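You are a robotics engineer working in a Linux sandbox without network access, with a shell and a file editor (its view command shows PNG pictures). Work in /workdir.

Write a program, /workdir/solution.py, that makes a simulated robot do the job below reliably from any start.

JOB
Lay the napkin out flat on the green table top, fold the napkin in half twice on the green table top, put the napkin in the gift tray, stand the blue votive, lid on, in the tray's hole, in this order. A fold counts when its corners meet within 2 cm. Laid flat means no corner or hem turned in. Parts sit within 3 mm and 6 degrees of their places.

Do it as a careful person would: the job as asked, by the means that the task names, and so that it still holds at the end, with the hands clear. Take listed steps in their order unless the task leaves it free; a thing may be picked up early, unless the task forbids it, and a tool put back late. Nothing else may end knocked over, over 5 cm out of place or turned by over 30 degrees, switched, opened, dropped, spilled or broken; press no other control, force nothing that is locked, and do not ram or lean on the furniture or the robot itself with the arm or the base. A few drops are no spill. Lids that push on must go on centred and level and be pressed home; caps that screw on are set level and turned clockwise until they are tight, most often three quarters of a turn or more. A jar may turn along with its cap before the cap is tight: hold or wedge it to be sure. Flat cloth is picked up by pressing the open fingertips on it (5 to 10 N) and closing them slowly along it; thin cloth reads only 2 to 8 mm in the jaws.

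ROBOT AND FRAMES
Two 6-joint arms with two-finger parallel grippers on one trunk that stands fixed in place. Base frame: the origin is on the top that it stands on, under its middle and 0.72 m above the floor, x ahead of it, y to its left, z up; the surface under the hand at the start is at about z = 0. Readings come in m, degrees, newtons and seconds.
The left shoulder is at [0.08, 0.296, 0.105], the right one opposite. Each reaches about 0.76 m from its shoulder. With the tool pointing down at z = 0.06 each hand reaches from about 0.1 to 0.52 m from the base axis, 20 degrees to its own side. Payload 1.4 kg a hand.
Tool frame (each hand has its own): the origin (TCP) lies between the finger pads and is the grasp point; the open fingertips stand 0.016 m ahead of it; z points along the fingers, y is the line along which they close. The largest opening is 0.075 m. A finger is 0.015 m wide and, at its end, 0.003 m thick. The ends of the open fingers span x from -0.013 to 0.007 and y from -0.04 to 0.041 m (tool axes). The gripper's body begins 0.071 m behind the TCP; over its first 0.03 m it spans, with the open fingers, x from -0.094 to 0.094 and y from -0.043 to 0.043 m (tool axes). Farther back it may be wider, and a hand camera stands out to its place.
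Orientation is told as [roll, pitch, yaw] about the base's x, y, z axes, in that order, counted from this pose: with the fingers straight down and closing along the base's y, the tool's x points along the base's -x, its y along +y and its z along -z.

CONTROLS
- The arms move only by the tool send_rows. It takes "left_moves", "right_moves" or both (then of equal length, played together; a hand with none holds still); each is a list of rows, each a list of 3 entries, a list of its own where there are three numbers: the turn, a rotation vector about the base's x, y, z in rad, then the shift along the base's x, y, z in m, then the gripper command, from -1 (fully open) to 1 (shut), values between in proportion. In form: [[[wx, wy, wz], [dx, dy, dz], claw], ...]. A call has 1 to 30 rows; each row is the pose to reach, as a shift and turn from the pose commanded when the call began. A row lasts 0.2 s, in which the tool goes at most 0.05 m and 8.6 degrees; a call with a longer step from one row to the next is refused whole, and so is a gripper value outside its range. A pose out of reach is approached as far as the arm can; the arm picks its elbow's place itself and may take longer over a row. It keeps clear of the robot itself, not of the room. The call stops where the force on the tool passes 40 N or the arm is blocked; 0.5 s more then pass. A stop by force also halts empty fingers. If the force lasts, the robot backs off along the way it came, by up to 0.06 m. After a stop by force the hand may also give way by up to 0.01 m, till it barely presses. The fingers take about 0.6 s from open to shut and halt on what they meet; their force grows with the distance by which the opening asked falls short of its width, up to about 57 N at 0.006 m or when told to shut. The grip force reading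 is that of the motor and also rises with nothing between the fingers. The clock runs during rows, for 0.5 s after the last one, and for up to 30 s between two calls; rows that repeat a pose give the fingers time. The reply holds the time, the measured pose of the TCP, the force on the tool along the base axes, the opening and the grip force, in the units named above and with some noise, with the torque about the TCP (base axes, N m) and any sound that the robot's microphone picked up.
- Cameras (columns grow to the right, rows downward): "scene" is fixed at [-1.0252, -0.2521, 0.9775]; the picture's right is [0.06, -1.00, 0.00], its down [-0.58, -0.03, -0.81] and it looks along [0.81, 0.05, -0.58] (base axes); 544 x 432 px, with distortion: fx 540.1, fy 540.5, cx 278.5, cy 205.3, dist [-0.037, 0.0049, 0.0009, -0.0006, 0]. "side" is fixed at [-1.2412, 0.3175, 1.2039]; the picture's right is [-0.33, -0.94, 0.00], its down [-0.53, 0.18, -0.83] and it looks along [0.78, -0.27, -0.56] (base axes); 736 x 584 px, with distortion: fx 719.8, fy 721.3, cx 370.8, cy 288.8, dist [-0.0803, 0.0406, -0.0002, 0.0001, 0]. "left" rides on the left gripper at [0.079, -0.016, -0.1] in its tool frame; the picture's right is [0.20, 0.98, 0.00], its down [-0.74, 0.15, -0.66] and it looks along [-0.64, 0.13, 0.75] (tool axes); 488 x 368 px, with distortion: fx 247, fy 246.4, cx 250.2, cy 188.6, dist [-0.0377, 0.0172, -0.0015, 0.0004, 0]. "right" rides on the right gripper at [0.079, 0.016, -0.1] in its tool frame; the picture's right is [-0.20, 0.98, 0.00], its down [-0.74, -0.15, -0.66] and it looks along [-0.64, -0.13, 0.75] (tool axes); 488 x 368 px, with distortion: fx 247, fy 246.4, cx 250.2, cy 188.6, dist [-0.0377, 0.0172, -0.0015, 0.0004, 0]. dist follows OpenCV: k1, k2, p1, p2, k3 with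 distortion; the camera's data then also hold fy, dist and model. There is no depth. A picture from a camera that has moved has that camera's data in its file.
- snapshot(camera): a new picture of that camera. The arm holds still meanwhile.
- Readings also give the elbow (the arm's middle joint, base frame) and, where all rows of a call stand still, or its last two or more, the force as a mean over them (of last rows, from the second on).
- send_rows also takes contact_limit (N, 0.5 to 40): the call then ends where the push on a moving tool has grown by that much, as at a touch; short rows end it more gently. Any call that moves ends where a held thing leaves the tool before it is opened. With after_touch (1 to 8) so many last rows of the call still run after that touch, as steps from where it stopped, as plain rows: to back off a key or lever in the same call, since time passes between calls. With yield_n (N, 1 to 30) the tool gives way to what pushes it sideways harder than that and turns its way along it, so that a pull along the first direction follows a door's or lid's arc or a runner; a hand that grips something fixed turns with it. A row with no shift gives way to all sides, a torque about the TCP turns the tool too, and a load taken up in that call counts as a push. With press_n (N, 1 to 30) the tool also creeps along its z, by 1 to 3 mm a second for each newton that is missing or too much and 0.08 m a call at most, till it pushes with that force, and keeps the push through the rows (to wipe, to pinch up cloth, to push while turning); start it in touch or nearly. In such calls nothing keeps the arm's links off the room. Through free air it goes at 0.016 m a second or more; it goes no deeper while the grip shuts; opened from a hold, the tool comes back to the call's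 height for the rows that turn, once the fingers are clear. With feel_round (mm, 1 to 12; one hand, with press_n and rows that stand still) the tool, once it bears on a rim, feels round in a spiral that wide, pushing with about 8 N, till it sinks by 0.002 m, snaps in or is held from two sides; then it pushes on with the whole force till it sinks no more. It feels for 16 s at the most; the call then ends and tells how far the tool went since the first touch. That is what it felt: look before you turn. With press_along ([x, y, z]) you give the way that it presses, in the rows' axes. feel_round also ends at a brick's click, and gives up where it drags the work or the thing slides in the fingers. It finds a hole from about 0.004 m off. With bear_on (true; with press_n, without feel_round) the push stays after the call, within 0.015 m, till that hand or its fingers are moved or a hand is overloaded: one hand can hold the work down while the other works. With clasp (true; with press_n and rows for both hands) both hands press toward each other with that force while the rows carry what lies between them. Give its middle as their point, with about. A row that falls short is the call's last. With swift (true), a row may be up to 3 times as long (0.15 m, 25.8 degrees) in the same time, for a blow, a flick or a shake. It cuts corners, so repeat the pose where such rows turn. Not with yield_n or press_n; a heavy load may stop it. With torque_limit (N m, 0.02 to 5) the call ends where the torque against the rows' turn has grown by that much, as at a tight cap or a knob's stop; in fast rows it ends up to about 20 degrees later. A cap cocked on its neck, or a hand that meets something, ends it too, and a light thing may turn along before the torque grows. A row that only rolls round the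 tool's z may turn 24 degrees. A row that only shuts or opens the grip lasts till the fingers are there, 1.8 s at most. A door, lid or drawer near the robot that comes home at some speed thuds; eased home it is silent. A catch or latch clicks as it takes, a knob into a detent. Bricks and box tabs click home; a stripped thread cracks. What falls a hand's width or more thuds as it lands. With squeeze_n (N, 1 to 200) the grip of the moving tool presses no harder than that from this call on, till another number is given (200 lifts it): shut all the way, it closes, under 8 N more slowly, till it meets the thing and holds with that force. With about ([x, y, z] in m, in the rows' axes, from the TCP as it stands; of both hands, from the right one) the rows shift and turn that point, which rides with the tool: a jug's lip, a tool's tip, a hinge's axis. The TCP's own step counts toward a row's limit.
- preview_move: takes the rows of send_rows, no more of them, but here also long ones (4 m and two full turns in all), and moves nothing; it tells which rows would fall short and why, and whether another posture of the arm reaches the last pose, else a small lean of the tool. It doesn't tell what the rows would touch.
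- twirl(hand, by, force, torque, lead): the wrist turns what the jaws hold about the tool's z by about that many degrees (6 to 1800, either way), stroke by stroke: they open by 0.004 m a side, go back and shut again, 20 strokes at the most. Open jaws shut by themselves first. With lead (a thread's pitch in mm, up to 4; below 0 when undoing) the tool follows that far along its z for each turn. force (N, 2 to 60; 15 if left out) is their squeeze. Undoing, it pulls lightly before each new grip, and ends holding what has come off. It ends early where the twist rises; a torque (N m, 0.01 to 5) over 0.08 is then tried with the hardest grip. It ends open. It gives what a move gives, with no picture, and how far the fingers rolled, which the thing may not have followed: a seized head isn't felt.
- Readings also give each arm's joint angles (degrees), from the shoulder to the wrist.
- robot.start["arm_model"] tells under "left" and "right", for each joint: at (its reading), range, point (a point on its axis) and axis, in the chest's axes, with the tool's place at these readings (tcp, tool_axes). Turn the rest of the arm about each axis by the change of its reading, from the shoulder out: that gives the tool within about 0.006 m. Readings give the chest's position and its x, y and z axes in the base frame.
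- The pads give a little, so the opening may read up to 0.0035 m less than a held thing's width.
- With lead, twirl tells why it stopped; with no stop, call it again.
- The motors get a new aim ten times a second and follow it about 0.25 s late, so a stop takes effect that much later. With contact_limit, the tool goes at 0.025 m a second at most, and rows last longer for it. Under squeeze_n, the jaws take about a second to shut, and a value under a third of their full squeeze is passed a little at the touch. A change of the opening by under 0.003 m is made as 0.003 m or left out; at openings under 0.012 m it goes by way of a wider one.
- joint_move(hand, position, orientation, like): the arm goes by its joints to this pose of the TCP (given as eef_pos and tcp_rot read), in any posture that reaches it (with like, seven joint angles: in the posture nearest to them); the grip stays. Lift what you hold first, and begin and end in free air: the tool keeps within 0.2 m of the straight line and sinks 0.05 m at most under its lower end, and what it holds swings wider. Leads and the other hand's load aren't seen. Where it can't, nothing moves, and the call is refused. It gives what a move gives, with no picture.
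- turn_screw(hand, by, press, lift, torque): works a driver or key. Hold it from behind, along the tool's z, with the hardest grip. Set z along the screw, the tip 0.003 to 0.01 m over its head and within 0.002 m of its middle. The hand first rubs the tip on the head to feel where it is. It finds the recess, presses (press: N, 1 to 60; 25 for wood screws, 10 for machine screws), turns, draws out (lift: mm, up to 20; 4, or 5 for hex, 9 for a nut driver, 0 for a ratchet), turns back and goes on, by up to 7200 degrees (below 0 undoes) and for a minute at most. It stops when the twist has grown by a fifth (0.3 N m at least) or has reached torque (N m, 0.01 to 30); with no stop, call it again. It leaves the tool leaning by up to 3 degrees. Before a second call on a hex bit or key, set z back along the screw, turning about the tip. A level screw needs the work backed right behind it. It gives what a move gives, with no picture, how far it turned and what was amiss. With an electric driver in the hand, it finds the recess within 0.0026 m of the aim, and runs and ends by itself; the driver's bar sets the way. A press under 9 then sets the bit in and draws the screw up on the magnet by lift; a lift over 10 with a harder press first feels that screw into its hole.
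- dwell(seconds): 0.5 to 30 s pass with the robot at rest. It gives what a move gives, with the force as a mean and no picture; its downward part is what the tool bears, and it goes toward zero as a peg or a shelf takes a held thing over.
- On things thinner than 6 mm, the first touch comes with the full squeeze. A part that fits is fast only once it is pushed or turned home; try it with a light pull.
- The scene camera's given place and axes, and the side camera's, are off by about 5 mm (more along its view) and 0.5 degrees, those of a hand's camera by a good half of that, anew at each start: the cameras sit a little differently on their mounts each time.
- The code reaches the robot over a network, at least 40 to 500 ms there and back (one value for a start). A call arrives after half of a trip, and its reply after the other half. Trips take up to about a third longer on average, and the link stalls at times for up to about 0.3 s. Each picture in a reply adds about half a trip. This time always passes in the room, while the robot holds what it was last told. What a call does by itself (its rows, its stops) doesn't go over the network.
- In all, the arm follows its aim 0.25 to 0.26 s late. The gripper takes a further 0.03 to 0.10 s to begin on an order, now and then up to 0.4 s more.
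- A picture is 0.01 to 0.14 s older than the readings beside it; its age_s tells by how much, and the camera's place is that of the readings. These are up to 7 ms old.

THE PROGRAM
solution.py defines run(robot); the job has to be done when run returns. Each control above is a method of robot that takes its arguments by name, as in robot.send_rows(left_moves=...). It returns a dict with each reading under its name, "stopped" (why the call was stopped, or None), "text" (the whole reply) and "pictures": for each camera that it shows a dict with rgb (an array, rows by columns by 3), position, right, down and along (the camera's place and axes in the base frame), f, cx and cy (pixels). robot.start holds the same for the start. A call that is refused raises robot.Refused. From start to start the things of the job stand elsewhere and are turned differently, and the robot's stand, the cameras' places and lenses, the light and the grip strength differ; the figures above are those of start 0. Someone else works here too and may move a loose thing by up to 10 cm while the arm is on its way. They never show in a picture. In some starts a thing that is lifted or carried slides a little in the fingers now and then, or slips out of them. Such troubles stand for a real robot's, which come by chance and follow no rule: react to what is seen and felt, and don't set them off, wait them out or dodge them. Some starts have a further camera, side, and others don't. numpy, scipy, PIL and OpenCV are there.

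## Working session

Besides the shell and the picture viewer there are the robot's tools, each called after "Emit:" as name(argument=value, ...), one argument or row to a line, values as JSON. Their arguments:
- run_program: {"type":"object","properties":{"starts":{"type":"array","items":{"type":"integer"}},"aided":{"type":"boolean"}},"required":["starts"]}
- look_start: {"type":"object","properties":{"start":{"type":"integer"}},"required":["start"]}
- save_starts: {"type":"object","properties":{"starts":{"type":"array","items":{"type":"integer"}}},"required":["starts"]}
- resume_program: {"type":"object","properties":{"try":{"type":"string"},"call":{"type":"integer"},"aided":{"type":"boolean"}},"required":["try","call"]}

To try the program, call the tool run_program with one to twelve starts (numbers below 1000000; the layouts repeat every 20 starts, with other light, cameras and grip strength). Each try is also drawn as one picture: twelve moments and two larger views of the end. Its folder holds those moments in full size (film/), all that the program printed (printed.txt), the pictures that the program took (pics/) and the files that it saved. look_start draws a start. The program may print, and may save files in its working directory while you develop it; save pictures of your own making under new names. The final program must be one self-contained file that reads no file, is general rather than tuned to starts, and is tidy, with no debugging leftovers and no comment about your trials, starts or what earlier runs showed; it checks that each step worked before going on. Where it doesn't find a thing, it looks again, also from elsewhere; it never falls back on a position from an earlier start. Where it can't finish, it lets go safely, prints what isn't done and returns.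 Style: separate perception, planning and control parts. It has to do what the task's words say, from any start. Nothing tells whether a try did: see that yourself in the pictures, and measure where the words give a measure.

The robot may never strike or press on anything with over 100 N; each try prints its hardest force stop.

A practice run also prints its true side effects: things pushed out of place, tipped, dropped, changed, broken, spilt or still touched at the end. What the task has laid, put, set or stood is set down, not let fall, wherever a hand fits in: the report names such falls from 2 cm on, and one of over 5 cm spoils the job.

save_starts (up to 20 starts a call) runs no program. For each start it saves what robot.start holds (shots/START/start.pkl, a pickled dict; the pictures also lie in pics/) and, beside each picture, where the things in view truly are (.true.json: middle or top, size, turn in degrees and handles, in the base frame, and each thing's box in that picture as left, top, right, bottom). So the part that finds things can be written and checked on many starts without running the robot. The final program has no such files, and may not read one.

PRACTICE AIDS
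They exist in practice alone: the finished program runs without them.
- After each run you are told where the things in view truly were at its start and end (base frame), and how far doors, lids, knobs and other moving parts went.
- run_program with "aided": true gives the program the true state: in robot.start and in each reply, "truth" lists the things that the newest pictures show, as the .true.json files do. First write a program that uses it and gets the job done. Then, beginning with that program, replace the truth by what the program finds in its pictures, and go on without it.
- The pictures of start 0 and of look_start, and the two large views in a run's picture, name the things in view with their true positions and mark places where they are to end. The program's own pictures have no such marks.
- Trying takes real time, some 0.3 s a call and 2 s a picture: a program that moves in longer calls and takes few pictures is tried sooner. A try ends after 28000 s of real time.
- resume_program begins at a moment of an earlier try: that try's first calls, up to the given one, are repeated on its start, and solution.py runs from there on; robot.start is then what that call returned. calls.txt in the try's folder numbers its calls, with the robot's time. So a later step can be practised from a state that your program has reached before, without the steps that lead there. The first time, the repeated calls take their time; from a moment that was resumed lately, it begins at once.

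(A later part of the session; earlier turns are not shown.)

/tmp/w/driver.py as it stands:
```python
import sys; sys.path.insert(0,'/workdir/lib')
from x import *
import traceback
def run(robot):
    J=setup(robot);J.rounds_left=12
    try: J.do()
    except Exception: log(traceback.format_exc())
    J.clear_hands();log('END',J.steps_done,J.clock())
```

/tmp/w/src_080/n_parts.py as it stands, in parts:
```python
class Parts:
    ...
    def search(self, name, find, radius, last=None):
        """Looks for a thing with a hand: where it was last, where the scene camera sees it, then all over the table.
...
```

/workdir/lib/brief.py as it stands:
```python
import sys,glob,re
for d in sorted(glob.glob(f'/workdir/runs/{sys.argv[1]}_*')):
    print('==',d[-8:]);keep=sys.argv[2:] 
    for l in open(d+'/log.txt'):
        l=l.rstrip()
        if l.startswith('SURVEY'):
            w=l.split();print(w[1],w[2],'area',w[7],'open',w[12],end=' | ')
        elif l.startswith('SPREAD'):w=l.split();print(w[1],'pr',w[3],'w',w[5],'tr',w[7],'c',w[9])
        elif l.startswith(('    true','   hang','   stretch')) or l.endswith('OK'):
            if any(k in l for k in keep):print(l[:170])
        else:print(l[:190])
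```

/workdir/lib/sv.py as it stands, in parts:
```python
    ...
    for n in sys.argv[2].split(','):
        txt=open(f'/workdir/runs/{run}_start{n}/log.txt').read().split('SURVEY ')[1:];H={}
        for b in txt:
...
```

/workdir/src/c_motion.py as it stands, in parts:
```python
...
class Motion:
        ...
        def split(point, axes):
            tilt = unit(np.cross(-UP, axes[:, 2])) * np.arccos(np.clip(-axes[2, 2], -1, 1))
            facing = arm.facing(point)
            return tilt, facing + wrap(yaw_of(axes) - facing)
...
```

```bash
cd /workdir && cp /tmp/w/driver.py solution.py
```

```text
(no output)
```

Emit:
run_program(
  starts=[120,121,122,123,124,125],
  aided=true,
)

```text
start 120: the program ran to its end; ended at 597 s after 258 calls; force stops 0; side effects: none; picture: runs/081_start120/film.png
truly, at the start (base frame, m): napkin middle [0.152, -0.068, 0.019], its own corners [[0.138, 0.032, 0.001], [0.22, -0.03, 0.001], [0.109, -0.098, 0.022], [0.199, -0.034, 0.025]], 21% lying open; gift tray top [0.21, -0.707, 0.005], turned 90.0 degrees; votive candle middle [0.038, -0.537, 0.027], turned 33.0 degrees; votive lid middle [0.008, -0.628, 0.015], turned 96.0 degrees; gift tray middle [0.21, -0.67, 0.014], turned -90.0 degrees; door lever middle [0.472, 0.561, 0.301], turned to -0.0 degrees (shut 0.0, open 40.0)
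truly, at the end (base frame, m): napkin middle [0.153, -0.023, 0.011], its own corners [[0.069, -0.006, 0.001], [0.076, -0.158, 0.002], [0.264, -0.02, 0.001], [0.072, 0.125, 0.008]], 45% lying open; gift tray top [0.21, -0.707, 0.005], turned 90.0 degrees; votive candle middle [0.038, -0.537, 0.027], turned 33.0 degrees; votive lid middle [0.008, -0.628, 0.015], turned 96.0 degrees; gift tray middle [0.21, -0.67, 0.014], turned -90.0 degrees; door lever middle [0.472, 0.561, 0.301], turned to -0.0 degrees (shut 0.0, open 40.0)
truly, parts that move: door lever turns from 0 (shut) to 40 (open) degrees: -0 at the start, -0 to -0 on the way, -0 at the end
126 s, done: lay the napkin out flat
406 s, done: lay the napkin out flat
440 s, done: fold it in half

start 121: the program ran to its end; ended at 411 s after 254 calls; force stops 0; side effects: gt napkin is still touched; picture: runs/081_start121/film.png
truly, at the start (base frame, m): napkin middle [0.144, -0.031, 0.021], its own corners [[0.123, 0.062, 0.001], [0.207, 0.008, 0.002], [0.047, -0.11, 0.001], [0.143, 0.007, 0.045]], 20% lying open; green table top top [0.198, -0.32, 0.0], turned 90.0 degrees; gift tray top [0.21, -0.707, 0.005], turned 90.0 degrees; votive candle middle [0.014, -0.458, 0.027], turned -133.0 degrees; votive lid middle [0.032, -0.668, 0.015], turned 144.0 degrees; gift tray middle [0.21, -0.67, 0.014], turned -90.0 degrees; door lever middle [0.472, 0.561, 0.301], turned to -0.0 degrees (shut 0.0, open 40.0)
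truly, at the end (base frame, m): napkin middle [0.196, 0.08, 0.008], its own corners [[0.074, -0.038, 0.01], [0.342, -0.031, 0.001], [0.279, 0.147, 0.001], [0.07, 0.206, 0.008]], 55% lying open; gift tray top [0.21, -0.707, 0.005], turned 90.0 degrees; votive candle middle [0.014, -0.458, 0.027], turned -133.0 degrees; votive lid middle [0.032, -0.668, 0.015], turned 144.0 degrees; gift tray middle [0.21, -0.67, 0.014], turned -90.0 degrees
truly, parts that move: door lever turns from 0 (shut) to 40 (open) degrees: -0 at the start, -0 to -0 on the way, -0 at the end
115 s, done: lay the napkin out flat
141 s, done: fold it in half

start 122: the program ran to its end; ended at 214 s after 208 calls; force stops 0; side effects: gt napkin is still touched; picture: runs/081_start122/film.png
truly, at the start (base frame, m): napkin middle [0.128, -0.011, 0.017], its own corners [[0.082, 0.069, 0.001], [0.177, 0.042, 0.006], [0.096, -0.086, 0.018], [0.124, 0.049, 0.047]], 21% lying open; green table top top [0.198, -0.32, 0.0], turned 90.0 degrees; gift tray top [0.21, -0.707, 0.005], turned 90.0 degrees; votive candle middle [0.02, -0.573, 0.027], turned -45.0 degrees; votive lid middle [0.023, -0.671, 0.015], turned -4.0 degrees; gift tray middle [0.21, -0.67, 0.014], turned -90.0 degrees; door lever middle [0.472, 0.561, 0.301], turned to -0.0 degrees (shut 0.0, open 40.0)
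truly, at the end (base frame, m): napkin middle [0.176, 0.045, 0.003], its own corners [[0.025, 0.18, 0.003], [0.057, -0.118, 0.001], [0.366, -0.072, 0.002], [0.283, 0.186, 0.002]], 85% lying open; gift tray top [0.21, -0.707, 0.005], turned 90.0 degrees; votive candle middle [0.02, -0.573, 0.027], turned -45.0 degrees; votive lid middle [0.023, -0.671, 0.015], turned -4.0 degrees; gift tray middle [0.21, -0.67, 0.014], turned -90.0 degrees
truly, parts that move: door lever turns from 0 (shut) to 40 (open) degrees: -0 at the start, -0 to -0 on the way, -0 at the end

start 123: the program ran to its end; ended at 472 s after 245 calls; force stops 0; side effects: gt napkin is still touched; picture: runs/081_start123/film.png
truly, at the start (base frame, m): napkin middle [0.196, -0.052, 0.017], its own corners [[0.194, 0.058, 0.001], [0.266, -0.012, 0.001], [0.155, -0.088, 0.021], [0.281, -0.066, 0.001]], 24% lying open; green table top top [0.198, -0.32, 0.0], turned 90.0 degrees; gift tray top [0.21, -0.707, 0.005], turned 90.0 degrees; votive candle middle [0.023, -0.599, 0.027], turned -101.0 degrees; votive lid middle [0.05, -0.79, 0.015], turned -76.0 degrees; gift tray middle [0.21, -0.67, 0.014], turned -90.0 degrees; door lever middle [0.472, 0.561, 0.301], turned to -0.0 degrees (shut 0.0, open 40.0)
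truly, at the end (base frame, m): napkin middle [0.121, 0.084, 0.006], its own corners [[0.075, 0.156, 0.001], [0.065, -0.119, 0.001], [0.309, 0.067, 0.001], [0.163, 0.226, 0.007]], 59% lying open; green table top top [0.198, -0.32, 0.0], turned 90.0 degrees; gift tray top [0.21, -0.707, 0.005], turned 90.0 degrees; votive candle middle [0.023, -0.599, 0.027], turned -101.0 degrees; votive lid middle [0.05, -0.79, 0.015], turned -76.0 degrees; gift tray middle [0.21, -0.67, 0.014], turned -90.0 degrees
truly, parts that move: door lever turns from 0 (shut) to 40 (open) degrees: -0 at the start, -0 to -0 on the way, -0 at the end
231 s, done: lay the napkin out flat
258 s, done: fold it in half

start 124: the program ran to its end; ended at 236 s after 210 calls; force stops 0; side effects: none; picture: runs/081_start124/film.png
truly, at the start (base frame, m): napkin middle [0.128, -0.039, 0.018], its own corners [[0.075, 0.053, 0.001], [0.171, 0.023, 0.004], [0.099, -0.104, 0.029], [0.119, 0.004, 0.044]], 22% lying open; green table top top [0.199, -0.32, 0.0], turned 90.0 degrees; gift tray top [0.21, -0.707, 0.005], turned 90.0 degrees; votive candle middle [0.012, -0.444, 0.027], turned 179.0 degrees; votive lid middle [0.015, -0.761, 0.015], turned 158.0 degrees; gift tray middle [0.21, -0.67, 0.014], turned -90.0 degrees; door lever middle [0.472, 0.561, 0.301], turned to -0.0 degrees (shut 0.0, open 40.0)
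truly, at the end (base frame, m): napkin middle [0.162, -0.087, 0.006], its own corners [[0.35, 0.008, 0.002], [0.079, 0.02, 0.001], [0.004, -0.214, 0.003], [0.277, -0.18, 0.001]], 71% lying open; green table top top [0.199, -0.32, 0.0], turned 90.0 degrees; gift tray top [0.21, -0.707, 0.005], turned 90.0 degrees; votive candle middle [0.012, -0.444, 0.027], turned 179.0 degrees; votive lid middle [0.015, -0.761, 0.015], turned 158.0 degrees; door lever middle [0.472, 0.561, 0.301], turned to -0.0 degrees (shut 0.0, open 40.0)
truly, parts that move: door lever turns from 0 (shut) to 40 (open) degrees: -0 at the start, -0 to -0 on the way, -0 at the end

start 125: the program ran to its end; ended at 504 s after 221 calls; force stops 2, the hardest at 47 N; side effects: none; picture: runs/081_start125/film.png
truly, at the start (base frame, m): napkin middle [0.185, -0.069, 0.019], its own corners [[0.143, 0.013, 0.001], [0.228, -0.009, 0.01], [0.179, -0.124, 0.02], [0.195, -0.022, 0.042]], 21% lying open; green table top top [0.198, -0.32, 0.0], turned 90.0 degrees; gift tray top [0.21, -0.707, 0.005], turned 90.0 degrees; votive candle middle [0.012, -0.487, 0.027], turned -153.0 degrees; votive lid middle [0.031, -0.639, 0.015], turned 115.0 degrees; gift tray middle [0.21, -0.67, 0.014], turned -90.0 degrees; door lever middle [0.472, 0.561, 0.301], turned to -0.0 degrees (shut 0.0, open 40.0)
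truly, at the end (base frame, m): napkin middle [0.213, 0.017, 0.002], its own corners [[0.085, -0.161, 0.002], [0.375, -0.107, 0.001], [0.339, 0.195, 0.001], [0.048, 0.144, 0.007]], 94% lying open; green table top top [0.198, -0.32, 0.0], turned 90.0 degrees; gift tray top [0.21, -0.707, 0.005], turned 90.0 degrees; votive candle middle [0.012, -0.487, 0.027], turned -153.0 degrees; votive lid middle [0.031, -0.639, 0.015], turned 115.0 degrees; gift tray middle [0.21, -0.67, 0.014], turned -90.0 degrees; door lever middle [0.472, 0.561, 0.301], turned to -0.0 degrees (shut 0.0, open 40.0)
truly, parts that move: door lever turns from 0 (shut) to 40 (open) degrees: -0 at the start, -0 to -0 on the way, -0 at the end
```

```bash
cd /workdir && python3 lib/brief.py 081 | cut -c1-190
```

```text
== start120
s0 t4 area 0.23 open 0.21 | pp pr 0.51 w 0 tr -1 c 3.48
   moved right
   pinch l t10 #7 [159, 11] lean 16 yaw 35 tip [157, 12, 70] 0.075 FAIL
   pinch r t10 #7 [147, -132] lean -16 yaw 35 tip [151, -135, 70] 0.075 FAIL
 spread FAILED t10 #7
s1 t19 area 0.23 open 0.21 | pp pr 0.52 w 0 tr -1 c 5.81
s2 t55 area 0.28 open 0.25 | pp pr 0.54 w 0 tr -1 c 4.78
s3 t92 area 0.38 open 0.36 | CC pr 0.55 w 0 tr 1 c 0.63
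s4 t126 area 0.99 open 0.94 | DONE 1 t126 #59 0.94 gaps [305, 303] spread 439 [[363, 164, 1], [51, 160, 3], [51, -145, 2], [363, -139, 1]]
FOLD t126 #59
   EMPTY right [207, -126, 4] 0.0 [-1.1, 1.9, 8.5]
   EMPTY right [206, -131, 4] 0.0 [-1.1, 3.8, 8.6]
   ! send_rows 157.5  ["right hand out of reach, approached as far as the arm can: row 4 (row 4: the arm would meet the robot's body; short by 0.006 m and 1.0 degrees)"]
 fold done True t159 #76
s5 t166 area 0.56 open 0.54 | s6 t179 area 0.56 open 0.54 | CC pr 1.32 w 1 tr 1 c 0.34
   ! send_rows 192.6 stopped in row 3 (right hand): the held thing left the tool; the commanded pose is now the measured one []
   go: stopped in row 3 (right hand): the held thing left the tool; {'l': [153, 123, 95], 'r': [159, -122, 98]}
   through failed 0.0023 0.0 [153, 123, 95] [159, -122, 98]
 spread FAILED t203 #97
s7 t210 area 0.39 open 0.37 | CC pr 1.06 w 1 tr 1 c 0.51
s8 t246 area 0.50 open 0.49 | CC pr 0.82 w 1 tr -1 c 2.35
s9 t282 area 0.93 open 0.89 | CC pr 1.19 w 1 tr 1 c 0.59
s10 t321 area 0.98 open 0.93 | CC pr 1.35 w 1 tr 1 c 3.53
s11 t366 area 0.99 open 0.95 | CC pr 0.87 w 1 tr 1 c 0.53
s12 t406 area 1.01 open 0.96 | DONE 1 t406 #184 0.96 gaps [309, 304] spread 444 [[62, 167, 1], [51, -142, 5], [363, -160, 1], [363, 144, 1]]
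FOLD t406 #184
 fold done True t427 #193
s13 t440 area 0.53 open 0.5 | DONE 2 t440 #198 0.5 gaps [10, 16] spread 319 [[286, 153, 4], [274, -157, 1], [270, -166, 6], [276, 141, 4]]
FOLD t440 #198
 fold done True t481 #211
s14 t487 area 0.29 open 0.28 | s15 t496 area 0.29 open 0.28 | pp pr 0.51 w 0 tr -1 c 2.89
s16 t544 area 0.34 open 0.33 | CC pr 0.45 w 0 tr 1 c 5.08
   ! send_rows 550.5  ['left hand out of reach, approached as far as the arm can: row 16 (row 16: the arm would meet the other arm; short by 0.029 m and 7.0 degrees)']
s17 t589 area 0.48 open 0.45 | Traceback (most recent call last):
  File "solution.py", line 6, in run
    try: J.do()
         ~~~~^^
  File "/workdir/src/p_job.py", line 19, in do
    napkin = self.lay_out(self.spread_out(self.survey_anew(), [])[0])
  File "/workdir/src/p_job.py", line 79, in lay_out
    napkin, tried = self.spread_out(napkin, tried)
                    ~~~~~~~~~~~~~~~^^^^^^^^^^^^^^^
  File "/workdir/src/p_job.py", line 65, in spread_out
    raise Unfinished("the napkin would not come right")
dev.Unfinished: the napkin would not come right

END 0 t597 #258
== start121
s0 t4 area 0.22 open 0.2 | pp pr 0.54 w 0 tr -1 c 2.08
s1 t41 area 0.43 open 0.41 | CC pr 1.01 w 0 tr 1 c 0.32
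s2 t74 area 0.95 open 0.92 | CC pr 1.46 w 1 tr 1 c 2.92
s3 t115 area 0.94 open 0.89 | DONE 1 t115 #56 0.89 gaps [277, 303] spread 442 [[78, 172, 1], [90, -105, 1], [377, -153, 1], [371, 150, 1]]
FOLD t115 #56
 fold done True t135 #65
s4 t141 area 0.51 open 0.51 | DONE 2 t141 #70 0.51 gaps [16, 24] spread 317 [[299, 142, 1], [258, -157, 12], [253, -172, 11], [275, 139, 4]]
FOLD t141 #70
 fold done True t177 #83
s5 t184 area 0.28 open 0.27 | s6 t191 area 0.28 open 0.27 | pp pr 0.51 w 0 tr -1 c 2.81
s7 t232 area 0.32 open 0.31 | pp pr 0.52 w 0 tr -1 c 3.97
   EMPTY left [353, -22, 8] 0.0 [-1.8, 1.5, 8.5]
s8 t276 area 0.47 open 0.44 | pC pr 0.58 w 0 tr 1 c 5.55
   ! send_rows 310.3  ["left hand out of reach, approached as far as the arm can: row 1 (row 1: the arm would meet the robot's body; short by 0.022 m and 0.0 degrees)"]
   ! send_rows 311.6  ["left hand out of reach, approached as far as the arm can: row 1 (row 1: the arm would meet the robot's body; short by 0.038 m and 0.0 degrees)"]
   travel: ['left', 'right'] fell short
   ! send_rows 313.4  ["left hand out of reach, approached as far as the arm can: row 1 (row 1: the arm would meet the robot's body; short by 0.037 m and 0.0 degrees)"]
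   ! send_rows 314.2  ["left hand out of reach, approached as far as the arm can: row 1 (row 1: the arm would meet the robot's body; short by 0.038 m and 0.0 degrees)"]
   travel: ['left'] fell short
   ! send_rows 315.7  ["left hand out of reach, approached as far as the arm can: row 1 (row 1: the arm would meet the robot's body; short by 0.037 m and 0.0 degrees)"]
   ! send_rows 316.5  ["left hand out of reach, approached as far as the arm can: row 1 (row 1: the arm would meet the robot's body; short by 0.038 m and 0.0 degrees)"]
   travel: ['left'] fell short
   ! send_rows 317.9  ["left hand out of reach, approached as far as the arm can: row 1 (row 1: the arm would meet the robot's body; short by 0.037 m and 0.0 degrees)"]
   ! send_rows 318.7  ["left hand out of reach, approached as far as the arm can: row 1 (row 1: the arm would meet the robot's body; short by 0.037 m and 0.0 degrees)"]
   travel: ['left'] fell short
s9 t319 area 0.19 open 0.55 | pp pr 0.50 w 0 tr -1 c 3.02
   ! send_rows 321.1  ["left hand out of reach, approached as far as the arm can: row 1 (row 1: the arm would meet the robot's body; short by 0.026 m and 0.0 degrees)"]
   ! send_rows 322.1  ["left hand out of reach, approached as far as the arm can: row 1 (row 1: the arm would meet the robot's body; short by 0.026 m and 0.0 degrees)"]
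   travel: ['left', 'right'] fell short
   no hover
   pinch l t322 #155 [114, 131] lean -16 yaw -10 tip [58, 164, 21] 0.0748 FAIL
   pinch r t322 #155 [104, -15] lean 16 yaw -25 tip [86, -101, 69] 0.0745 FAIL
 spread FAILED t322 #155
   ! send_rows 323.7  ["left hand out of reach, approached as far as the arm can: row 1 (row 1: the arm would meet the robot's body; short by 0.039 m and 0.0 degrees)"]
   ! send_rows 324.7  ["left hand out of reach, approached as far as the arm can: row 1 (row 1: the arm would meet the robot's body; short by 0.038 m and 0.0 degrees)"]
   travel: ['left', 'right'] fell short
   ! send_rows 326.5  ["left hand out of reach, approached as far as the arm can: row 1 (row 1: the arm would meet the robot's body; short by 0.038 m and 0.0 degrees)"]
   ! send_rows 327.3  ["left hand out of reach, approached as far as the arm can: row 1 (row 1: the arm would meet the robot's body; short by 0.038 m and 0.0 degrees)"]
   travel: ['left'] fell short
   ! send_rows 328.7  ["left hand out of reach, approached as far as the arm can: row 1 (row 1: the arm would meet the robot's body; short by 0.037 m and 0.0 degrees)"]
   ! send_rows 329.5  ["left hand out of reach, approached as far as the arm can: row 1 (row 1: the arm would meet the robot's body; short by 0.038 m and 0.0 degrees)"]
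   travel: ['left'] fell short
   ! send_rows 330.9  ["left hand out of reach, approached as far as the arm can: row 1 (row 1: the arm would meet the robot's body; short by 0.036 m and 0.0 degrees)"]
   ! send_rows 331.7  ["left hand out of reach, approached as far as the arm can: row 1 (row 1: the arm would meet the robot's body; short by 0.038 m and 0.0 degrees)"]
   travel: ['left'] fell short
s10 t332 area 0.20 open 0.55 | pp pr 0.30 w 0 tr -1 c 2.86
   ! send_rows 334.2  ["left hand out of reach, approached as far as the arm can: row 1 (row 1: the arm would meet the robot's body; short by 0.025 m and 0.0 degrees)"]
   ! send_rows 335.2  ["left hand out of reach, approached as far as the arm can: row 1 (row 1: the arm would meet the robot's body; short by 0.026 m and 0.0 degrees)"]
   travel: ['left', 'right'] fell short
   no hover
   pinch l t335 #171 [112, 138] lean -8 yaw -160 tip [59, 164, 21] 0.0748 FAIL
   pinch r t335 #171 [99, -16] lean 16 yaw -10 tip [87, -102, 87] 0.0745 FAIL
 spread FAILED t335 #171
   ! send_rows 336.6  ["left hand out of reach, approached as far as the arm can: row 1 (row 1: the arm would meet the robot's body; short by 0.038 m and 0.0 degrees)"]
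   ! send_rows 337.4  ["left hand out of reach, approached as far as the arm can: row 1 (row 1: the arm would meet the robot's body; short by 0.039 m and 0.0 degrees)"]
   travel: ['left', 'right'] fell short
   ! send_rows 339.3  ["left hand out of reach, approached as far as the arm can: row 1 (row 1: the arm would meet the robot's body; short by 0.039 m and 0.0 degrees)"]
   ! send_rows 340.1  ["left hand out of reach, approached as far as the arm can: row 1 (row 1: the arm would meet the robot's body; short by 0.037 m and 0.0 degrees)"]
   travel: ['left'] fell short
   ! send_rows 341.5  ["left hand out of reach, approached as far as the arm can: row 1 (row 1: the arm would meet the robot's body; short by 0.039 m and 0.0 degrees)"]
   ! send_rows 342.3  ["left hand out of reach, approached as far as the arm can: row 1 (row 1: the arm would meet the robot's body; short by 0.038 m and 0.0 degrees)"]
   travel: ['left'] fell short
   ! send_rows 343.8  ["left hand out of reach, approached as far as the arm can: row 1 (row 1: the arm would meet the robot's body; short by 0.038 m and 0.0 degrees)"]
   ! send_rows 344.6  ["left hand out of reach, approached as far as the arm can: row 1 (row 1: the arm would meet the robot's body; short by 0.036 m and 0.0 degrees)"]
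   travel: ['left'] fell short
s11 t345 area 0.20 open 0.55 | pp pr 0.18 w 0 tr -1 c 2.83
   ! send_rows 347.2  ["left hand out of reach, approached as far as the arm can: row 1 (row 1: the arm would meet the robot's body; short by 0.026 m and 0.0 degrees)"]
   ! send_rows 348.2  ["left hand out of reach, approached as far as the arm can: row 1 (row 1: the arm would meet the robot's body; short by 0.025 m and 0.0 degrees)"]
   travel: ['left', 'right'] fell short
   no hover
   pinch l t348 #187 [113, 139] lean -8 yaw -160 tip [59, 164, 21] 0.0748 FAIL
   pinch r t348 #187 [100, -16] lean 16 yaw -10 tip [87, -102, 87] 0.0745 FAIL
 spread FAILED t348 #187
   ! send_rows 349.7  ["left hand out of reach, approached as far as the arm can: row 1 (row 1: the arm would meet the robot's body; short by 0.037 m and 0.0 degrees)"]
   ! send_rows 350.7  ["left hand out of reach, approached as far as the arm can: row 1 (row 1: the arm would meet the robot's body; short by 0.037 m and 0.0 degrees)"]
   travel: ['left', 'right'] fell short
   ! send_rows 352.5  ["left hand out of reach, approached as far as the arm can: row 1 (row 1: the arm would meet the robot's body; short by 0.039 m and 0.0 degrees)"]
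   ! send_rows 353.3  ["left hand out of reach, approached as far as the arm can: row 1 (row 1: the arm would meet the robot's body; short by 0.037 m and 0.0 degrees)"]
   travel: ['left'] fell short
   ! send_rows 354.7  ["left hand out of reach, approached as far as the arm can: row 1 (row 1: the arm would meet the robot's body; short by 0.04 m and 0.0 degrees)"]
   ! send_rows 355.5  ["left hand out of reach, approached as far as the arm can: row 1 (row 1: the arm would meet the robot's body; short by 0.037 m and 0.0 degrees)"]
   travel: ['left'] fell short
   ! send_rows 356.9  ["left hand out of reach, approached as far as the arm can: row 1 (row 1: the arm would meet the robot's body; short by 0.04 m and 0.0 degrees)"]
   ! send_rows 357.7  ["left hand out of reach, approached as far as the arm can: row 1 (row 1: the arm would meet the robot's body; short by 0.036 m and 0.0 degrees)"]
   travel: ['left'] fell short
s12 t358 area 0.20 open 0.55 | STREAK right
   ! send_rows 360.6  ["left hand out of reach, approached as far as the arm can: row 1 (row 1: the arm would meet the robot's body; short by 0.037 m and 0.0 degrees)"]
   ! send_rows 361.5  ["left hand out of reach, approached as far as the arm can: row 1 (row 1: the arm would meet the robot's body; short by 0.039 m and 0.0 degrees)"]
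   travel: ['left'] fell short
   ! send_rows 365.6  ['right hand out of reach, approached as far as the arm can: row 17 (row 17: the arm would meet the other arm; short by 0.008 m and 6.0 degrees)']
   ! send_rows 369.0  ['right hand out of reach, approached as far as the arm can: row 14 (row 14: the arm would meet the other arm; short by 0.038 m and 2.0 degrees)']
   travel: ['right'] fell short
   no hover
   pinch r t369 #205 [162, -22] lean 0 yaw 45 tip [194, -88, 105] 0.0745 FAIL
 streak done False t369 #205
   ! send_rows 370.5  ['left hand out of reach, approached as far as the arm can: row 1 (row 1: the arm would meet the other arm; short by 0.019 m and 7.0 degrees)']
   ! send_rows 371.5  ['left hand out of reach, approached as far as the arm can: row 1 (row 1: the arm would meet the other arm; short by 0.019 m and 7.0 degrees)']
   travel: ['left', 'right'] fell short
   ! send_rows 373.3  ['left hand out of reach, approached as far as the arm can: row 1 (row 1: the arm would meet the other arm; short by 0.02 m and 7.0 degrees)']
   ! send_rows 374.2  ['left hand out of reach, approached as far as the arm can: row 1 (row 1: the arm would meet the other arm; short by 0.019 m and 7.0 degrees)']
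   travel: ['left'] fell short
   ! send_rows 375.7  ['left hand out of reach, approached as far as the arm can: row 1 (row 1: the arm would meet the other arm; short by 0.019 m and 7.0 degrees)']
   ! send_rows 376.6  ['left hand out of reach, approached as far as the arm can: row 1 (row 1: the arm would meet the other arm; short by 0.02 m and 7.0 degrees)']
   travel: ['left'] fell short
   ! send_rows 378.1  ['left hand out of reach, approached as far as the arm can: row 1 (row 1: the arm would meet the other arm; short by 0.018 m and 7.0 degrees)']
   ! send_rows 379.0  ['left hand out of reach, approached as far as the arm can: row 1 (row 1: the arm would meet the other arm; short by 0.019 m and 7.0 degrees)']
   travel: ['left'] fell short
s13 t379 area 0.40 open 0.55 | pC pr 0.43 w 0 tr 1 c 5.63
   ! send_rows 381.5  ["left hand out of reach, approached as far as the arm can: row 1 (row 1: the arm would meet the robot's body; short by 0.013 m and 6.0 degrees)"]
   ! send_rows 382.5  ["left hand out of reach, approached as far as the arm can: row 1 (row 1: the arm would meet the robot's body; short by 0.013 m and 6.0 degrees)"]
   travel: ['left', 'right'] fell short
   no hover
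   pinch l t382 #221 [115, -13] lean -8 yaw 30 tip [59, 164, 20] 0.0748 FAIL
   pinch r t382 #221 [325, -11] lean -31 yaw 50 tip [194, -88, 106] 0.0745 FAIL
 spread FAILED t382 #221
   ! send_rows 383.9  ['left hand out of reach, approached as far as the arm can: row 1 (row 1: the arm would meet the other arm; short by 0.018 m and 7.0 degrees)']
   ! send_rows 384.8  ['left hand out of reach, approached as far as the arm can: row 1 (row 1: the arm would meet the other arm; short by 0.019 m and 7.0 degrees)']
   travel: ['left', 'right'] fell short
   ! send_rows 386.6  ['left hand out of reach, approached as far as the arm can: row 1 (row 1: the arm would meet the other arm; short by 0.019 m and 7.0 degrees)']
< truncated lines 170-652 >
...s far as the arm can: row 1 (row 1: the arm would meet the robot's body; short by 0.028 m and 3.0 degrees)"]
   travel: ['left', 'right'] fell short
   no hover
   pinch l t152 #117 [325, -13] lean -24 yaw -21 tip [219, -141, 197] 0.075 FAIL
   pinch r t152 #117 [171, -176] lean 0 yaw -38 tip [53, -166, 17] 0.075 FAIL
 spread FAILED t152 #117
   ! send_rows 153.2  ["right hand out of reach, approached as far as the arm can: row 1 (row 1: the arm would meet the robot's body; short by 0.039 m and 5.0 degrees)"]
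   ! send_rows 154.2  ["right hand out of reach, approached as far as the arm can: row 1 (row 1: the arm would meet the robot's body; short by 0.04 m and 5.0 degrees)"]
   travel: ['left', 'right'] fell short
   ! send_rows 156.1  ["right hand out of reach, approached as far as the arm can: row 1 (row 1: the arm would meet the robot's body; short by 0.039 m and 5.0 degrees)"]
   ! send_rows 156.9  ["right hand out of reach, approached as far as the arm can: row 1 (row 1: the arm would meet the robot's body; short by 0.04 m and 5.0 degrees)"]
   travel: ['right'] fell short
   ! send_rows 158.4  ["right hand out of reach, approached as far as the arm can: row 1 (row 1: the arm would meet the robot's body; short by 0.041 m and 5.0 degrees)"]
   ! send_rows 159.3  ["right hand out of reach, approached as far as the arm can: row 1 (row 1: the arm would meet the robot's body; short by 0.04 m and 5.0 degrees)"]
   travel: ['right'] fell short
   ! send_rows 160.8  ["right hand out of reach, approached as far as the arm can: row 1 (row 1: the arm would meet the robot's body; short by 0.04 m and 5.0 degrees)"]
   ! send_rows 161.7  ["right hand out of reach, approached as far as the arm can: row 1 (row 1: the arm would meet the robot's body; short by 0.04 m and 5.0 degrees)"]
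   travel: ['right'] fell short
s7 t162 area 0.33 open 0.71 | pp pr 0.50 w 0 tr -1 c 2.65
   travel: ['left', 'right'] no way
   no hover
   pinch l t162 #131 [91, -110] lean -24 yaw -80 tip [219, -141, 197] 0.075 FAIL
   pinch r t162 #131 [238, -159] lean 0 yaw 40 tip [53, -166, 17] 0.075 FAIL
 spread FAILED t162 #131
   ! send_rows 165.7  ["right hand out of reach, approached as far as the arm can: row 1 (row 1: the arm would meet the robot's body; short by 0.041 m and 5.0 degrees)"]
   ! send_rows 166.6  ["right hand out of reach, approached as far as the arm can: row 1 (row 1: the arm would meet the robot's body; short by 0.04 m and 5.0 degrees)"]
   travel: ['left', 'right'] fell short
   ! send_rows 168.5  ["right hand out of reach, approached as far as the arm can: row 1 (row 1: the arm would meet the robot's body; short by 0.04 m and 5.0 degrees)"]
   ! send_rows 169.3  ["right hand out of reach, approached as far as the arm can: row 1 (row 1: the arm would meet the robot's body; short by 0.042 m and 5.0 degrees)"]
   travel: ['right'] fell short
   ! send_rows 170.8  ["right hand out of reach, approached as far as the arm can: row 1 (row 1: the arm would meet the robot's body; short by 0.04 m and 5.0 degrees)"]
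   ! send_rows 171.6  ["right hand out of reach, approached as far as the arm can: row 1 (row 1: the arm would meet the robot's body; short by 0.04 m and 5.0 degrees)"]
   travel: ['right'] fell short
   ! send_rows 173.2  ["right hand out of reach, approached as far as the arm can: row 1 (row 1: the arm would meet the robot's body; short by 0.042 m and 5.0 degrees)"]
   ! send_rows 174.0  ["right hand out of reach, approached as far as the arm can: row 1 (row 1: the arm would meet the robot's body; short by 0.038 m and 5.0 degrees)"]
   travel: ['right'] fell short
s8 t174 area 0.33 open 0.71 | pp pr 0.52 w 0 tr -1 c 3.56
   ! send_rows 177.0  ["right hand out of reach, approached as far as the arm can: row 1 (row 1: the arm would meet the robot's body; short by 0.028 m and 3.0 degrees)"]
   ! send_rows 178.0  ["right hand out of reach, approached as far as the arm can: row 1 (row 1: the arm would meet the robot's body; short by 0.028 m and 3.0 degrees)"]
   travel: ['left', 'right'] fell short
   no hover
   pinch l t178 #147 [63, -153] lean -24 yaw -90 tip [219, -141, 197] 0.075 FAIL
   pinch r t178 #147 [237, -161] lean -8 yaw 60 tip [53, -166, 17] 0.075 FAIL
 spread FAILED t178 #147
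   ! send_rows 179.5  ["right hand out of reach, approached as far as the arm can: row 1 (row 1: the arm would meet the robot's body; short by 0.039 m and 5.0 degrees)"]
   ! send_rows 180.4  ["right hand out of reach, approached as far as the arm can: row 1 (row 1: the arm would meet the robot's body; short by 0.04 m and 5.0 degrees)"]
   travel: ['left', 'right'] fell short
   ! send_rows 182.2  ["right hand out of reach, approached as far as the arm can: row 1 (row 1: the arm would meet the robot's body; short by 0.041 m and 5.0 degrees)"]
   ! send_rows 183.0  ["right hand out of reach, approached as far as the arm can: row 1 (row 1: the arm would meet the robot's body; short by 0.04 m and 5.0 degrees)"]
   travel: ['right'] fell short
   ! send_rows 184.5  ["right hand out of reach, approached as far as the arm can: row 1 (row 1: the arm would meet the robot's body; short by 0.04 m and 5.0 degrees)"]
   ! send_rows 185.3  ["right hand out of reach, approached as far as the arm can: row 1 (row 1: the arm would meet the robot's body; short by 0.04 m and 5.0 degrees)"]
   travel: ['right'] fell short
   ! send_rows 186.8  ["right hand out of reach, approached as far as the arm can: row 1 (row 1: the arm would meet the robot's body; short by 0.041 m and 5.0 degrees)"]
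   ! send_rows 187.7  ["right hand out of reach, approached as far as the arm can: row 1 (row 1: the arm would meet the robot's body; short by 0.04 m and 5.0 degrees)"]
   travel: ['right'] fell short
s9 t188 area 0.33 open 0.71 | pp pr 0.50 w 0 tr -1 c 4.99
   ! send_rows 190.9  ["right hand out of reach, approached as far as the arm can: row 1 (row 1: the arm would meet the robot's body; short by 0.028 m and 3.0 degrees)"]
   ! send_rows 192.2  ["right hand out of reach, approached as far as the arm can: row 1 (row 1: the arm would meet the robot's body; short by 0.029 m and 3.0 degrees)"]
   travel: ['left', 'right'] fell short
   no hover
   pinch l t192 #163 [173, -61] lean 24 yaw 20 tip [219, -141, 197] 0.075 FAIL
   pinch r t192 #163 [230, -170] lean -31 yaw 80 tip [53, -166, 17] 0.075 FAIL
 spread FAILED t192 #163
   ! send_rows 193.7  ["right hand out of reach, approached as far as the arm can: row 1 (row 1: the arm would meet the robot's body; short by 0.039 m and 5.0 degrees)"]
   ! send_rows 194.6  ["right hand out of reach, approached as far as the arm can: row 1 (row 1: the arm would meet the robot's body; short by 0.039 m and 5.0 degrees)"]
   travel: ['left', 'right'] fell short
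   ! send_rows 196.6  ["right hand out of reach, approached as far as the arm can: row 1 (row 1: the arm would meet the robot's body; short by 0.04 m and 5.0 degrees)"]
   ! send_rows 197.4  ["right hand out of reach, approached as far as the arm can: row 1 (row 1: the arm would meet the robot's body; short by 0.04 m and 5.0 degrees)"]
   travel: ['right'] fell short
   ! send_rows 198.9  ["right hand out of reach, approached as far as the arm can: row 1 (row 1: the arm would meet the robot's body; short by 0.041 m and 5.0 degrees)"]
   ! send_rows 199.7  ["right hand out of reach, approached as far as the arm can: row 1 (row 1: the arm would meet the robot's body; short by 0.04 m and 5.0 degrees)"]
   travel: ['right'] fell short
   ! send_rows 201.1  ["right hand out of reach, approached as far as the arm can: row 1 (row 1: the arm would meet the robot's body; short by 0.041 m and 5.0 degrees)"]
   ! send_rows 202.0  ["right hand out of reach, approached as far as the arm can: row 1 (row 1: the arm would meet the robot's body; short by 0.041 m and 5.0 degrees)"]
   travel: ['right'] fell short
s10 t202 area 0.33 open 0.71 | pp pr 0.30 w 0 tr -1 c 2.64
   travel: ['left', 'right'] no way
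   no hover
   pinch l t202 #177 [91, -109] lean -24 yaw -80 tip [219, -141, 197] 0.075 FAIL
   pinch r t202 #177 [237, -159] lean 0 yaw 40 tip [53, -166, 17] 0.075 FAIL
 spread FAILED t202 #177
   ! send_rows 206.4  ["right hand out of reach, approached as far as the arm can: row 1 (row 1: the arm would meet the robot's body; short by 0.04 m and 5.0 degrees)"]
   ! send_rows 207.4  ["right hand out of reach, approached as far as the arm can: row 1 (row 1: the arm would meet the robot's body; short by 0.04 m and 5.0 degrees)"]
   travel: ['left', 'right'] fell short
   ! send_rows 209.3  ["right hand out of reach, approached as far as the arm can: row 1 (row 1: the arm would meet the robot's body; short by 0.039 m and 5.0 degrees)"]
   ! send_rows 210.1  ["right hand out of reach, approached as far as the arm can: row 1 (row 1: the arm would meet the robot's body; short by 0.042 m and 5.0 degrees)"]
   travel: ['right'] fell short
   ! send_rows 211.6  ["right hand out of reach, approached as far as the arm can: row 1 (row 1: the arm would meet the robot's body; short by 0.039 m and 5.0 degrees)"]
   ! send_rows 212.5  ["right hand out of reach, approached as far as the arm can: row 1 (row 1: the arm would meet the robot's body; short by 0.04 m and 5.0 degrees)"]
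   travel: ['right'] fell short
   ! send_rows 214.0  ["right hand out of reach, approached as far as the arm can: row 1 (row 1: the arm would meet the robot's body; short by 0.039 m and 5.0 degrees)"]
   ! send_rows 214.8  ["right hand out of reach, approached as far as the arm can: row 1 (row 1: the arm would meet the robot's body; short by 0.041 m and 5.0 degrees)"]
   travel: ['right'] fell short
s11 t215 area 0.33 open 0.71 | pC pr 0.31 w 0 tr -1 c 3.09
   ! send_rows 218.2  ["right hand out of reach, approached as far as the arm can: row 1 (row 1: the arm would meet the robot's body; short by 0.028 m and 3.0 degrees)"]
   ! send_rows 219.3  ["right hand out of reach, approached as far as the arm can: row 1 (row 1: the arm would meet the robot's body; short by 0.028 m and 3.0 degrees)"]
   travel: ['left', 'right'] fell short
   no hover
   pinch l t219 #193 [323, -13] lean -24 yaw -25 tip [219, -141, 197] 0.075 FAIL
   pinch r t219 #193 [170, -176] lean 0 yaw -39 tip [53, -166, 17] 0.075 FAIL
 spread FAILED t219 #193
   ! send_rows 220.7  ["right hand out of reach, approached as far as the arm can: row 1 (row 1: the arm would meet the robot's body; short by 0.041 m and 5.0 degrees)"]
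   ! send_rows 221.6  ["right hand out of reach, approached as far as the arm can: row 1 (row 1: the arm would meet the robot's body; short by 0.039 m and 5.0 degrees)"]
   travel: ['left', 'right'] fell short
   ! send_rows 223.5  ["right hand out of reach, approached as far as the arm can: row 1 (row 1: the arm would meet the robot's body; short by 0.041 m and 5.0 degrees)"]
   ! send_rows 224.3  ["right hand out of reach, approached as far as the arm can: row 1 (row 1: the arm would meet the robot's body; short by 0.041 m and 5.0 degrees)"]
   travel: ['right'] fell short
   ! send_rows 225.8  ["right hand out of reach, approached as far as the arm can: row 1 (row 1: the arm would meet the robot's body; short by 0.042 m and 5.0 degrees)"]
   ! send_rows 226.6  ["right hand out of reach, approached as far as the arm can: row 1 (row 1: the arm would meet the robot's body; short by 0.04 m and 5.0 degrees)"]
   travel: ['right'] fell short
   ! send_rows 228.1  ["right hand out of reach, approached as far as the arm can: row 1 (row 1: the arm would meet the robot's body; short by 0.04 m and 5.0 degrees)"]
   ! send_rows 228.9  ["right hand out of reach, approached as far as the arm can: row 1 (row 1: the arm would meet the robot's body; short by 0.039 m and 5.0 degrees)"]
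   travel: ['right'] fell short
s12 t229 area 0.33 open 0.71 | Traceback (most recent call last):
  File "solution.py", line 6, in run
    try: J.do()
         ~~~~^^
  File "/workdir/src/p_job.py", line 17, in do
    napkin = self.lay_out(self.survey_anew())
  File "/workdir/src/p_job.py", line 79, in lay_out
    napkin, tried = self.spread_out(napkin, tried)
                    ~~~~~~~~~~~~~~~^^^^^^^^^^^^^^^
  File "/workdir/src/p_job.py", line 65, in spread_out
    raise Unfinished("the napkin would not come right")
dev.Unfinished: the napkin would not come right

   ! send_rows 235.2  ["right hand out of reach, approached as far as the arm can: row 1 (row 1: the arm would meet the robot's body; short by 0.039 m and 0.0 degrees)"]
   ! send_rows 236.2  ["right hand out of reach, approached as far as the arm can: row 1 (row 1: the arm would meet the robot's body; short by 0.039 m and 0.0 degrees)"]
   travel: ['right'] fell short
END 0 t236 #210
== start125
s0 t4 area 0.22 open 0.21 | pp pr 0.53 w 0 tr -1 c 1.81
s1 t37 area 0.38 open 0.36 | CC pr 1.56 w 1 tr 1 c 0.32
   EMPTY left [262, 110, 2] 0.0 [-1.4, 2.4, 9.4]
s2 t75 area 0.98 open 0.95 | CC pr 1.35 w 1 tr 1 c 5.27
s3 t115 area 0.90 open 0.87 | CC pr 0.92 w 1 tr 1 c 4.79
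   ! send_rows 141.3 stopped in row 19 (right hand): the force on the tool passed its limit at 47 N (the readings are from after the stop); the commanded pose is now the measured on []
   go: stopped in row 19 (right hand): the force on the tool passed {'l': [86, 114, 5], 'r': [96, -107, 3]}
   through failed 0.0014 0.0014 [86, 114, 5] [96, -107, 3]
 spread FAILED t145 #68
s4 t163 area 0.91 open 0.87 | CC pr 1.01 w 1 tr 1 c 6.96
s5 t205 area 0.94 open 0.92 | CC pr 1.05 w 1 tr 1 c 2.75
s6 t246 area 0.93 open 0.89 | CC pr 1.03 w 1 tr 1 c 4.14
s7 t287 area 0.94 open 0.9 | CC pr 1.04 w 1 tr 1 c 4.08
   EMPTY right [343, -112, 6] 0.0 [-0.9, -0.3, 6.6]
s8 t330 area 0.95 open 0.92 | CC pr 0.69 w 1 tr 1 c 2.09
s9 t366 area 0.91 open 0.86 | CC pr 0.78 w 1 tr 1 c 2.77
s10 t406 area 0.94 open 0.9 | CC pr 1.40 w 1 tr 1 c 5.93
   ! send_rows 411.2  ["left hand out of reach, approached as far as the arm can: row 12 (row 12: the arm would meet the robot's body; short by 0.046 m and 6.0 degrees)"]
   ! send_rows 437.7 stopped in row 20 (right hand): the force on the tool passed its limit at 46 N (the readings are from after the stop); the commanded pose is now the measured on []
   go: stopped in row 20 (right hand): the force on the tool passed {'l': [75, 104, 4], 'r': [104, -103, 3]}
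   through failed 0.0013 0.0018 [75, 104, 4] [104, -103, 3]
 spread FAILED t441 #193
s11 t452 area 0.93 open 0.91 | CC pr 0.80 w 1 tr 1 c 3.56
s12 t497 area 0.97 open 0.94 | Traceback (most recent call last):
  File "solution.py", line 6, in run
    try: J.do()
         ~~~~^^
  File "/workdir/src/p_job.py", line 17, in do
    napkin = self.lay_out(self.survey_anew())
  File "/workdir/src/p_job.py", line 79, in lay_out
    napkin, tried = self.spread_out(napkin, tried)
                    ~~~~~~~~~~~~~~~^^^^^^^^^^^^^^^
  File "/workdir/src/p_job.py", line 65, in spread_out
    raise Unfinished("the napkin would not come right")
dev.Unfinished: the napkin would not come right

END 0 t504 #221
```

```bash
cd /workdir && cat > lib/brief.py <<'E'
import sys,glob,re
"""brief.py RUN[_startN] [keep...]: one line per round; stops at a stuck hand"""
for d in sorted(glob.glob(f'/workdir/runs/{sys.argv[1]}*')):
    print('\n==',d[-8:],end='');keep=sys.argv[2:];stuck=0
    for l in open(d+'/log.txt'):
        l=l.rstrip();w=l.split()
        if 'row 1 (row 1' in l:
            stuck+=1
            if stuck>5:print(' STUCK',end='');break
            continue
        if any(k in l for k in keep):print('\n     ',l.strip()[:170],end='')
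        elif l.startswith('SURVEY'):print('\n',w[1],w[2],w[7],re.search(r'\[.*?\] \S+',l).group(0).replace(',',''),end=' | ')
        elif l.startswith('SPREAD'):print(w[1],'pr',w[3],'w',w[5],'tr',w[7],'c',w[9],end=' ')
        elif l.startswith(('    true','   hang','   stretch','   pinch','   go:','  File','    ','Traceback',' spread FAILED','FOLD')) or not l:pass
        elif l.startswith('   EMPTY'):print('E'+w[1][0],end=' ')
        elif l.startswith('DONE'):print(re.sub(r' \[\[.*','',l),end=' ')
        elif l.startswith('   !'):print('!'+(re.search(r'\(row \d+: (.*?)(;|\()',l) or re.search(r'hand\): (.{0,48})()',l) or re.search(r'(.{0,70})()',l)).group(1).replace('the arm would meet the ',''),end=' ')
        else:print(l.strip()[:70],end='; ')
print()
E
python3 lib/brief.py 081_start122; python3 lib/brief.py 081_start123; python3 lib/brief.py 081_start124; for s in 121 122 123 124; do grep -B6 -m1 "row 1 (row 1" runs/081_start$s/log.txt | grep -v "true\|hang\|SURVEY" | cut -c1-150; grep -m1 -A40 "row 1 (row 1" runs/081_start$s/log.txt | grep -m2 "pinch" | cut -c1-100; done
```

```text
== start122
 s0 t4 0.22 [72 203 113 242] 0.21 | pp pr 0.52 w 0 tr -1 c 1.95 
 s1 t46 0.36 [320 321 106 487] 0.35 | pC pr 0.65 w 0 tr 1 c 4.68 travel: ['left', 'right'] fell short; travel: ['left'] fell short;  STUCK

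== start123
 s0 t7 0.25 [89 198 151 234] 0.24 | pp pr 0.53 w 0 tr -1 c 2.15 
 s1 t44 0.29 [124 292 107 269] 0.27 | pp pr 0.51 w 0 tr -1 c 4.91 
 s2 t82 0.33 [103 262 165 282] 0.31 | Cp pr 0.78 w 0 tr 1 c 5.27 
 s3 t119 0.90 [306 295 290 304] 0.9 | CC pr 1.06 w 1 tr -1 c 4.84 
 s4 t160 0.96 [292 311 303 306] 0.92 | CC pr 1.33 w 1 tr 1 c 0.57 
 s5 t191 0.96 [310 301 292 305] 0.93 | CC pr 1.13 w 1 tr 1 c 2.41 
 s6 t231 0.99 [305 313 312 307] 0.95 | DONE 1 t231 #100 0.95 gaps [297, 308] spread 435 fold done True t250 #109; 
 s7 t258 0.52 [156 312 156 311] 0.5 | DONE 2 t258 #114 0.5 gaps [3, 6] spread 315 !the held thing left the tool; the commanded pose fold done True t291 #127; 
 s8 t299 0.28 [151 158 181 163] 0.27 | 
 s9 t309 0.27 [150 156 182 157] 0.27 | pp pr 0.51 w 0 tr -1 c 2.85 
 s10 t351 0.30 [121 281 188 272] 0.28 | pp pr 0.53 w 0 tr -1 c 2.91 
 s11 t385 0.42 [205 295 106 232] 0.4 | pC pr 0.51 w 0 tr 1 c 3.75 travel: ['left', 'right'] fell short; travel: ['left'] fell short;  STUCK

== start124
 s0 t6 0.23 [121 215 79 233] 0.22 | pp pr 0.52 w 0 tr -1 c 2.03 
 s1 t43 0.31 [125 292 146 295] 0.3 | Cp pr 0.68 w 0 tr 1 c 4.11 travel: ['left', 'right'] fell short; travel: ['right'] fell short;  STUCK
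SPREAD pC promise 0.58 whole 0 trail 1 cost 5.55 [[372, 127], [122, -25]] askew [-45, 30]
   pinch l t291 #134 [338, 113] lean 31 yaw -104 tip [333, 126, 4] 0.0068 OK
   pinch r t291 #134 [151, -16] lean 8 yaw 176 tip [167, -13, 6] 0.002 OK
   stretch True [-35, 200, -6] [1.1, -0.6, -1.6] [-0.2, -0.3, -1.4]
   ! send_rows 310.3  ["left hand out of reach, approached as far as the arm can: row 1 (row 1: the arm would meet the robot's body; short by 0.022 m 
   pinch l t322 #155 [114, 131] lean -16 yaw -10 tip [58, 164, 21] 0.0748 FAIL
   pinch r t322 #155 [104, -15] lean 16 yaw -25 tip [86, -101, 69] 0.0745 FAIL
SPREAD pC promise 0.65 whole 0 trail 1 cost 4.68 [[334, 181], [170, -21]] askew [-15, 15]
   pinch l t55 #26 [311, 151] lean -31 yaw -54 tip [321, 137, 5] 0.0019 OK
   pinch r t55 #26 [195, -8] lean 0 yaw 170 tip [201, -2, 3] 0.0019 OK
   stretch False [-27, 230, -3] [0.9, -3.4, 2.0] [-0.6, 3.2, 1.5]
   ! send_rows 73.3  ["left hand out of reach, approached as far as the arm can: row 1 (row 1: the arm would meet the robot's body; short by 0.027 m a
   pinch l t85 #47 [23, 149] lean 24 yaw -176 tip [61, 169, 9] 0.0749 FAIL
   pinch r t85 #47 [67, -91] lean 0 yaw 18 tip [81, -107, 63] 0.0749 FAIL
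SPREAD pC promise 0.51 whole 0 trail 1 cost 3.75 [[333, 161], [134, -42]] askew [-15, 0]
   pinch l t396 #175 [313, 132] lean -31 yaw -60 tip [317, 114, 8] 0.0029 OK
   pinch r t396 #175 [151, -20] lean 0 yaw -20 tip [150, -15, 2] 0.0018 OK
   stretch False [5, 242, -2] [1.0, -0.9, -1.0] [-1.2, 1.8, -0.6]
   ! send_rows 415.6  ["left hand out of reach, approached as far as the arm can: row 1 (row 1: the arm would meet the robot's body; short by 0.03 m a
   pinch l t428 #196 [256, 94] lean 0 yaw -60 tip [60, 164, 10] 0.0743 FAIL
   pinch r t428 #196 [89, -88] lean -8 yaw 75 tip [77, -116, 61] 0.0751 FAIL
SPREAD Cp promise 0.68 whole 0 trail 1 cost 4.11 [[198, 67], [323, -148]] askew [15, 30]
   pinch l t58 #30 [222, 49] lean 0 yaw 42 tip [222, 44, 2] 0.0018 OK
   pinch r t58 #30 [299, -121] lean -24 yaw 60 tip [300, -107, 6] 0.0018 OK
   stretch True [44, 219, 0] [0.0, -1.5, 1.1] [0.0, 1.6, -0.3]
   ! send_rows 77.8  ["right hand out of reach, approached as far as the arm can: row 1 (row 1: the arm would meet the robot's body; short by 0.017 m 
   pinch l t90 #51 [83, 30] lean -38 yaw -90 tip [73, 104, 61] 0.075 FAIL
   pinch r t90 #51 [255, 15] lean 0 yaw 60 tip [53, -166, 16] 0.075 FAIL
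```

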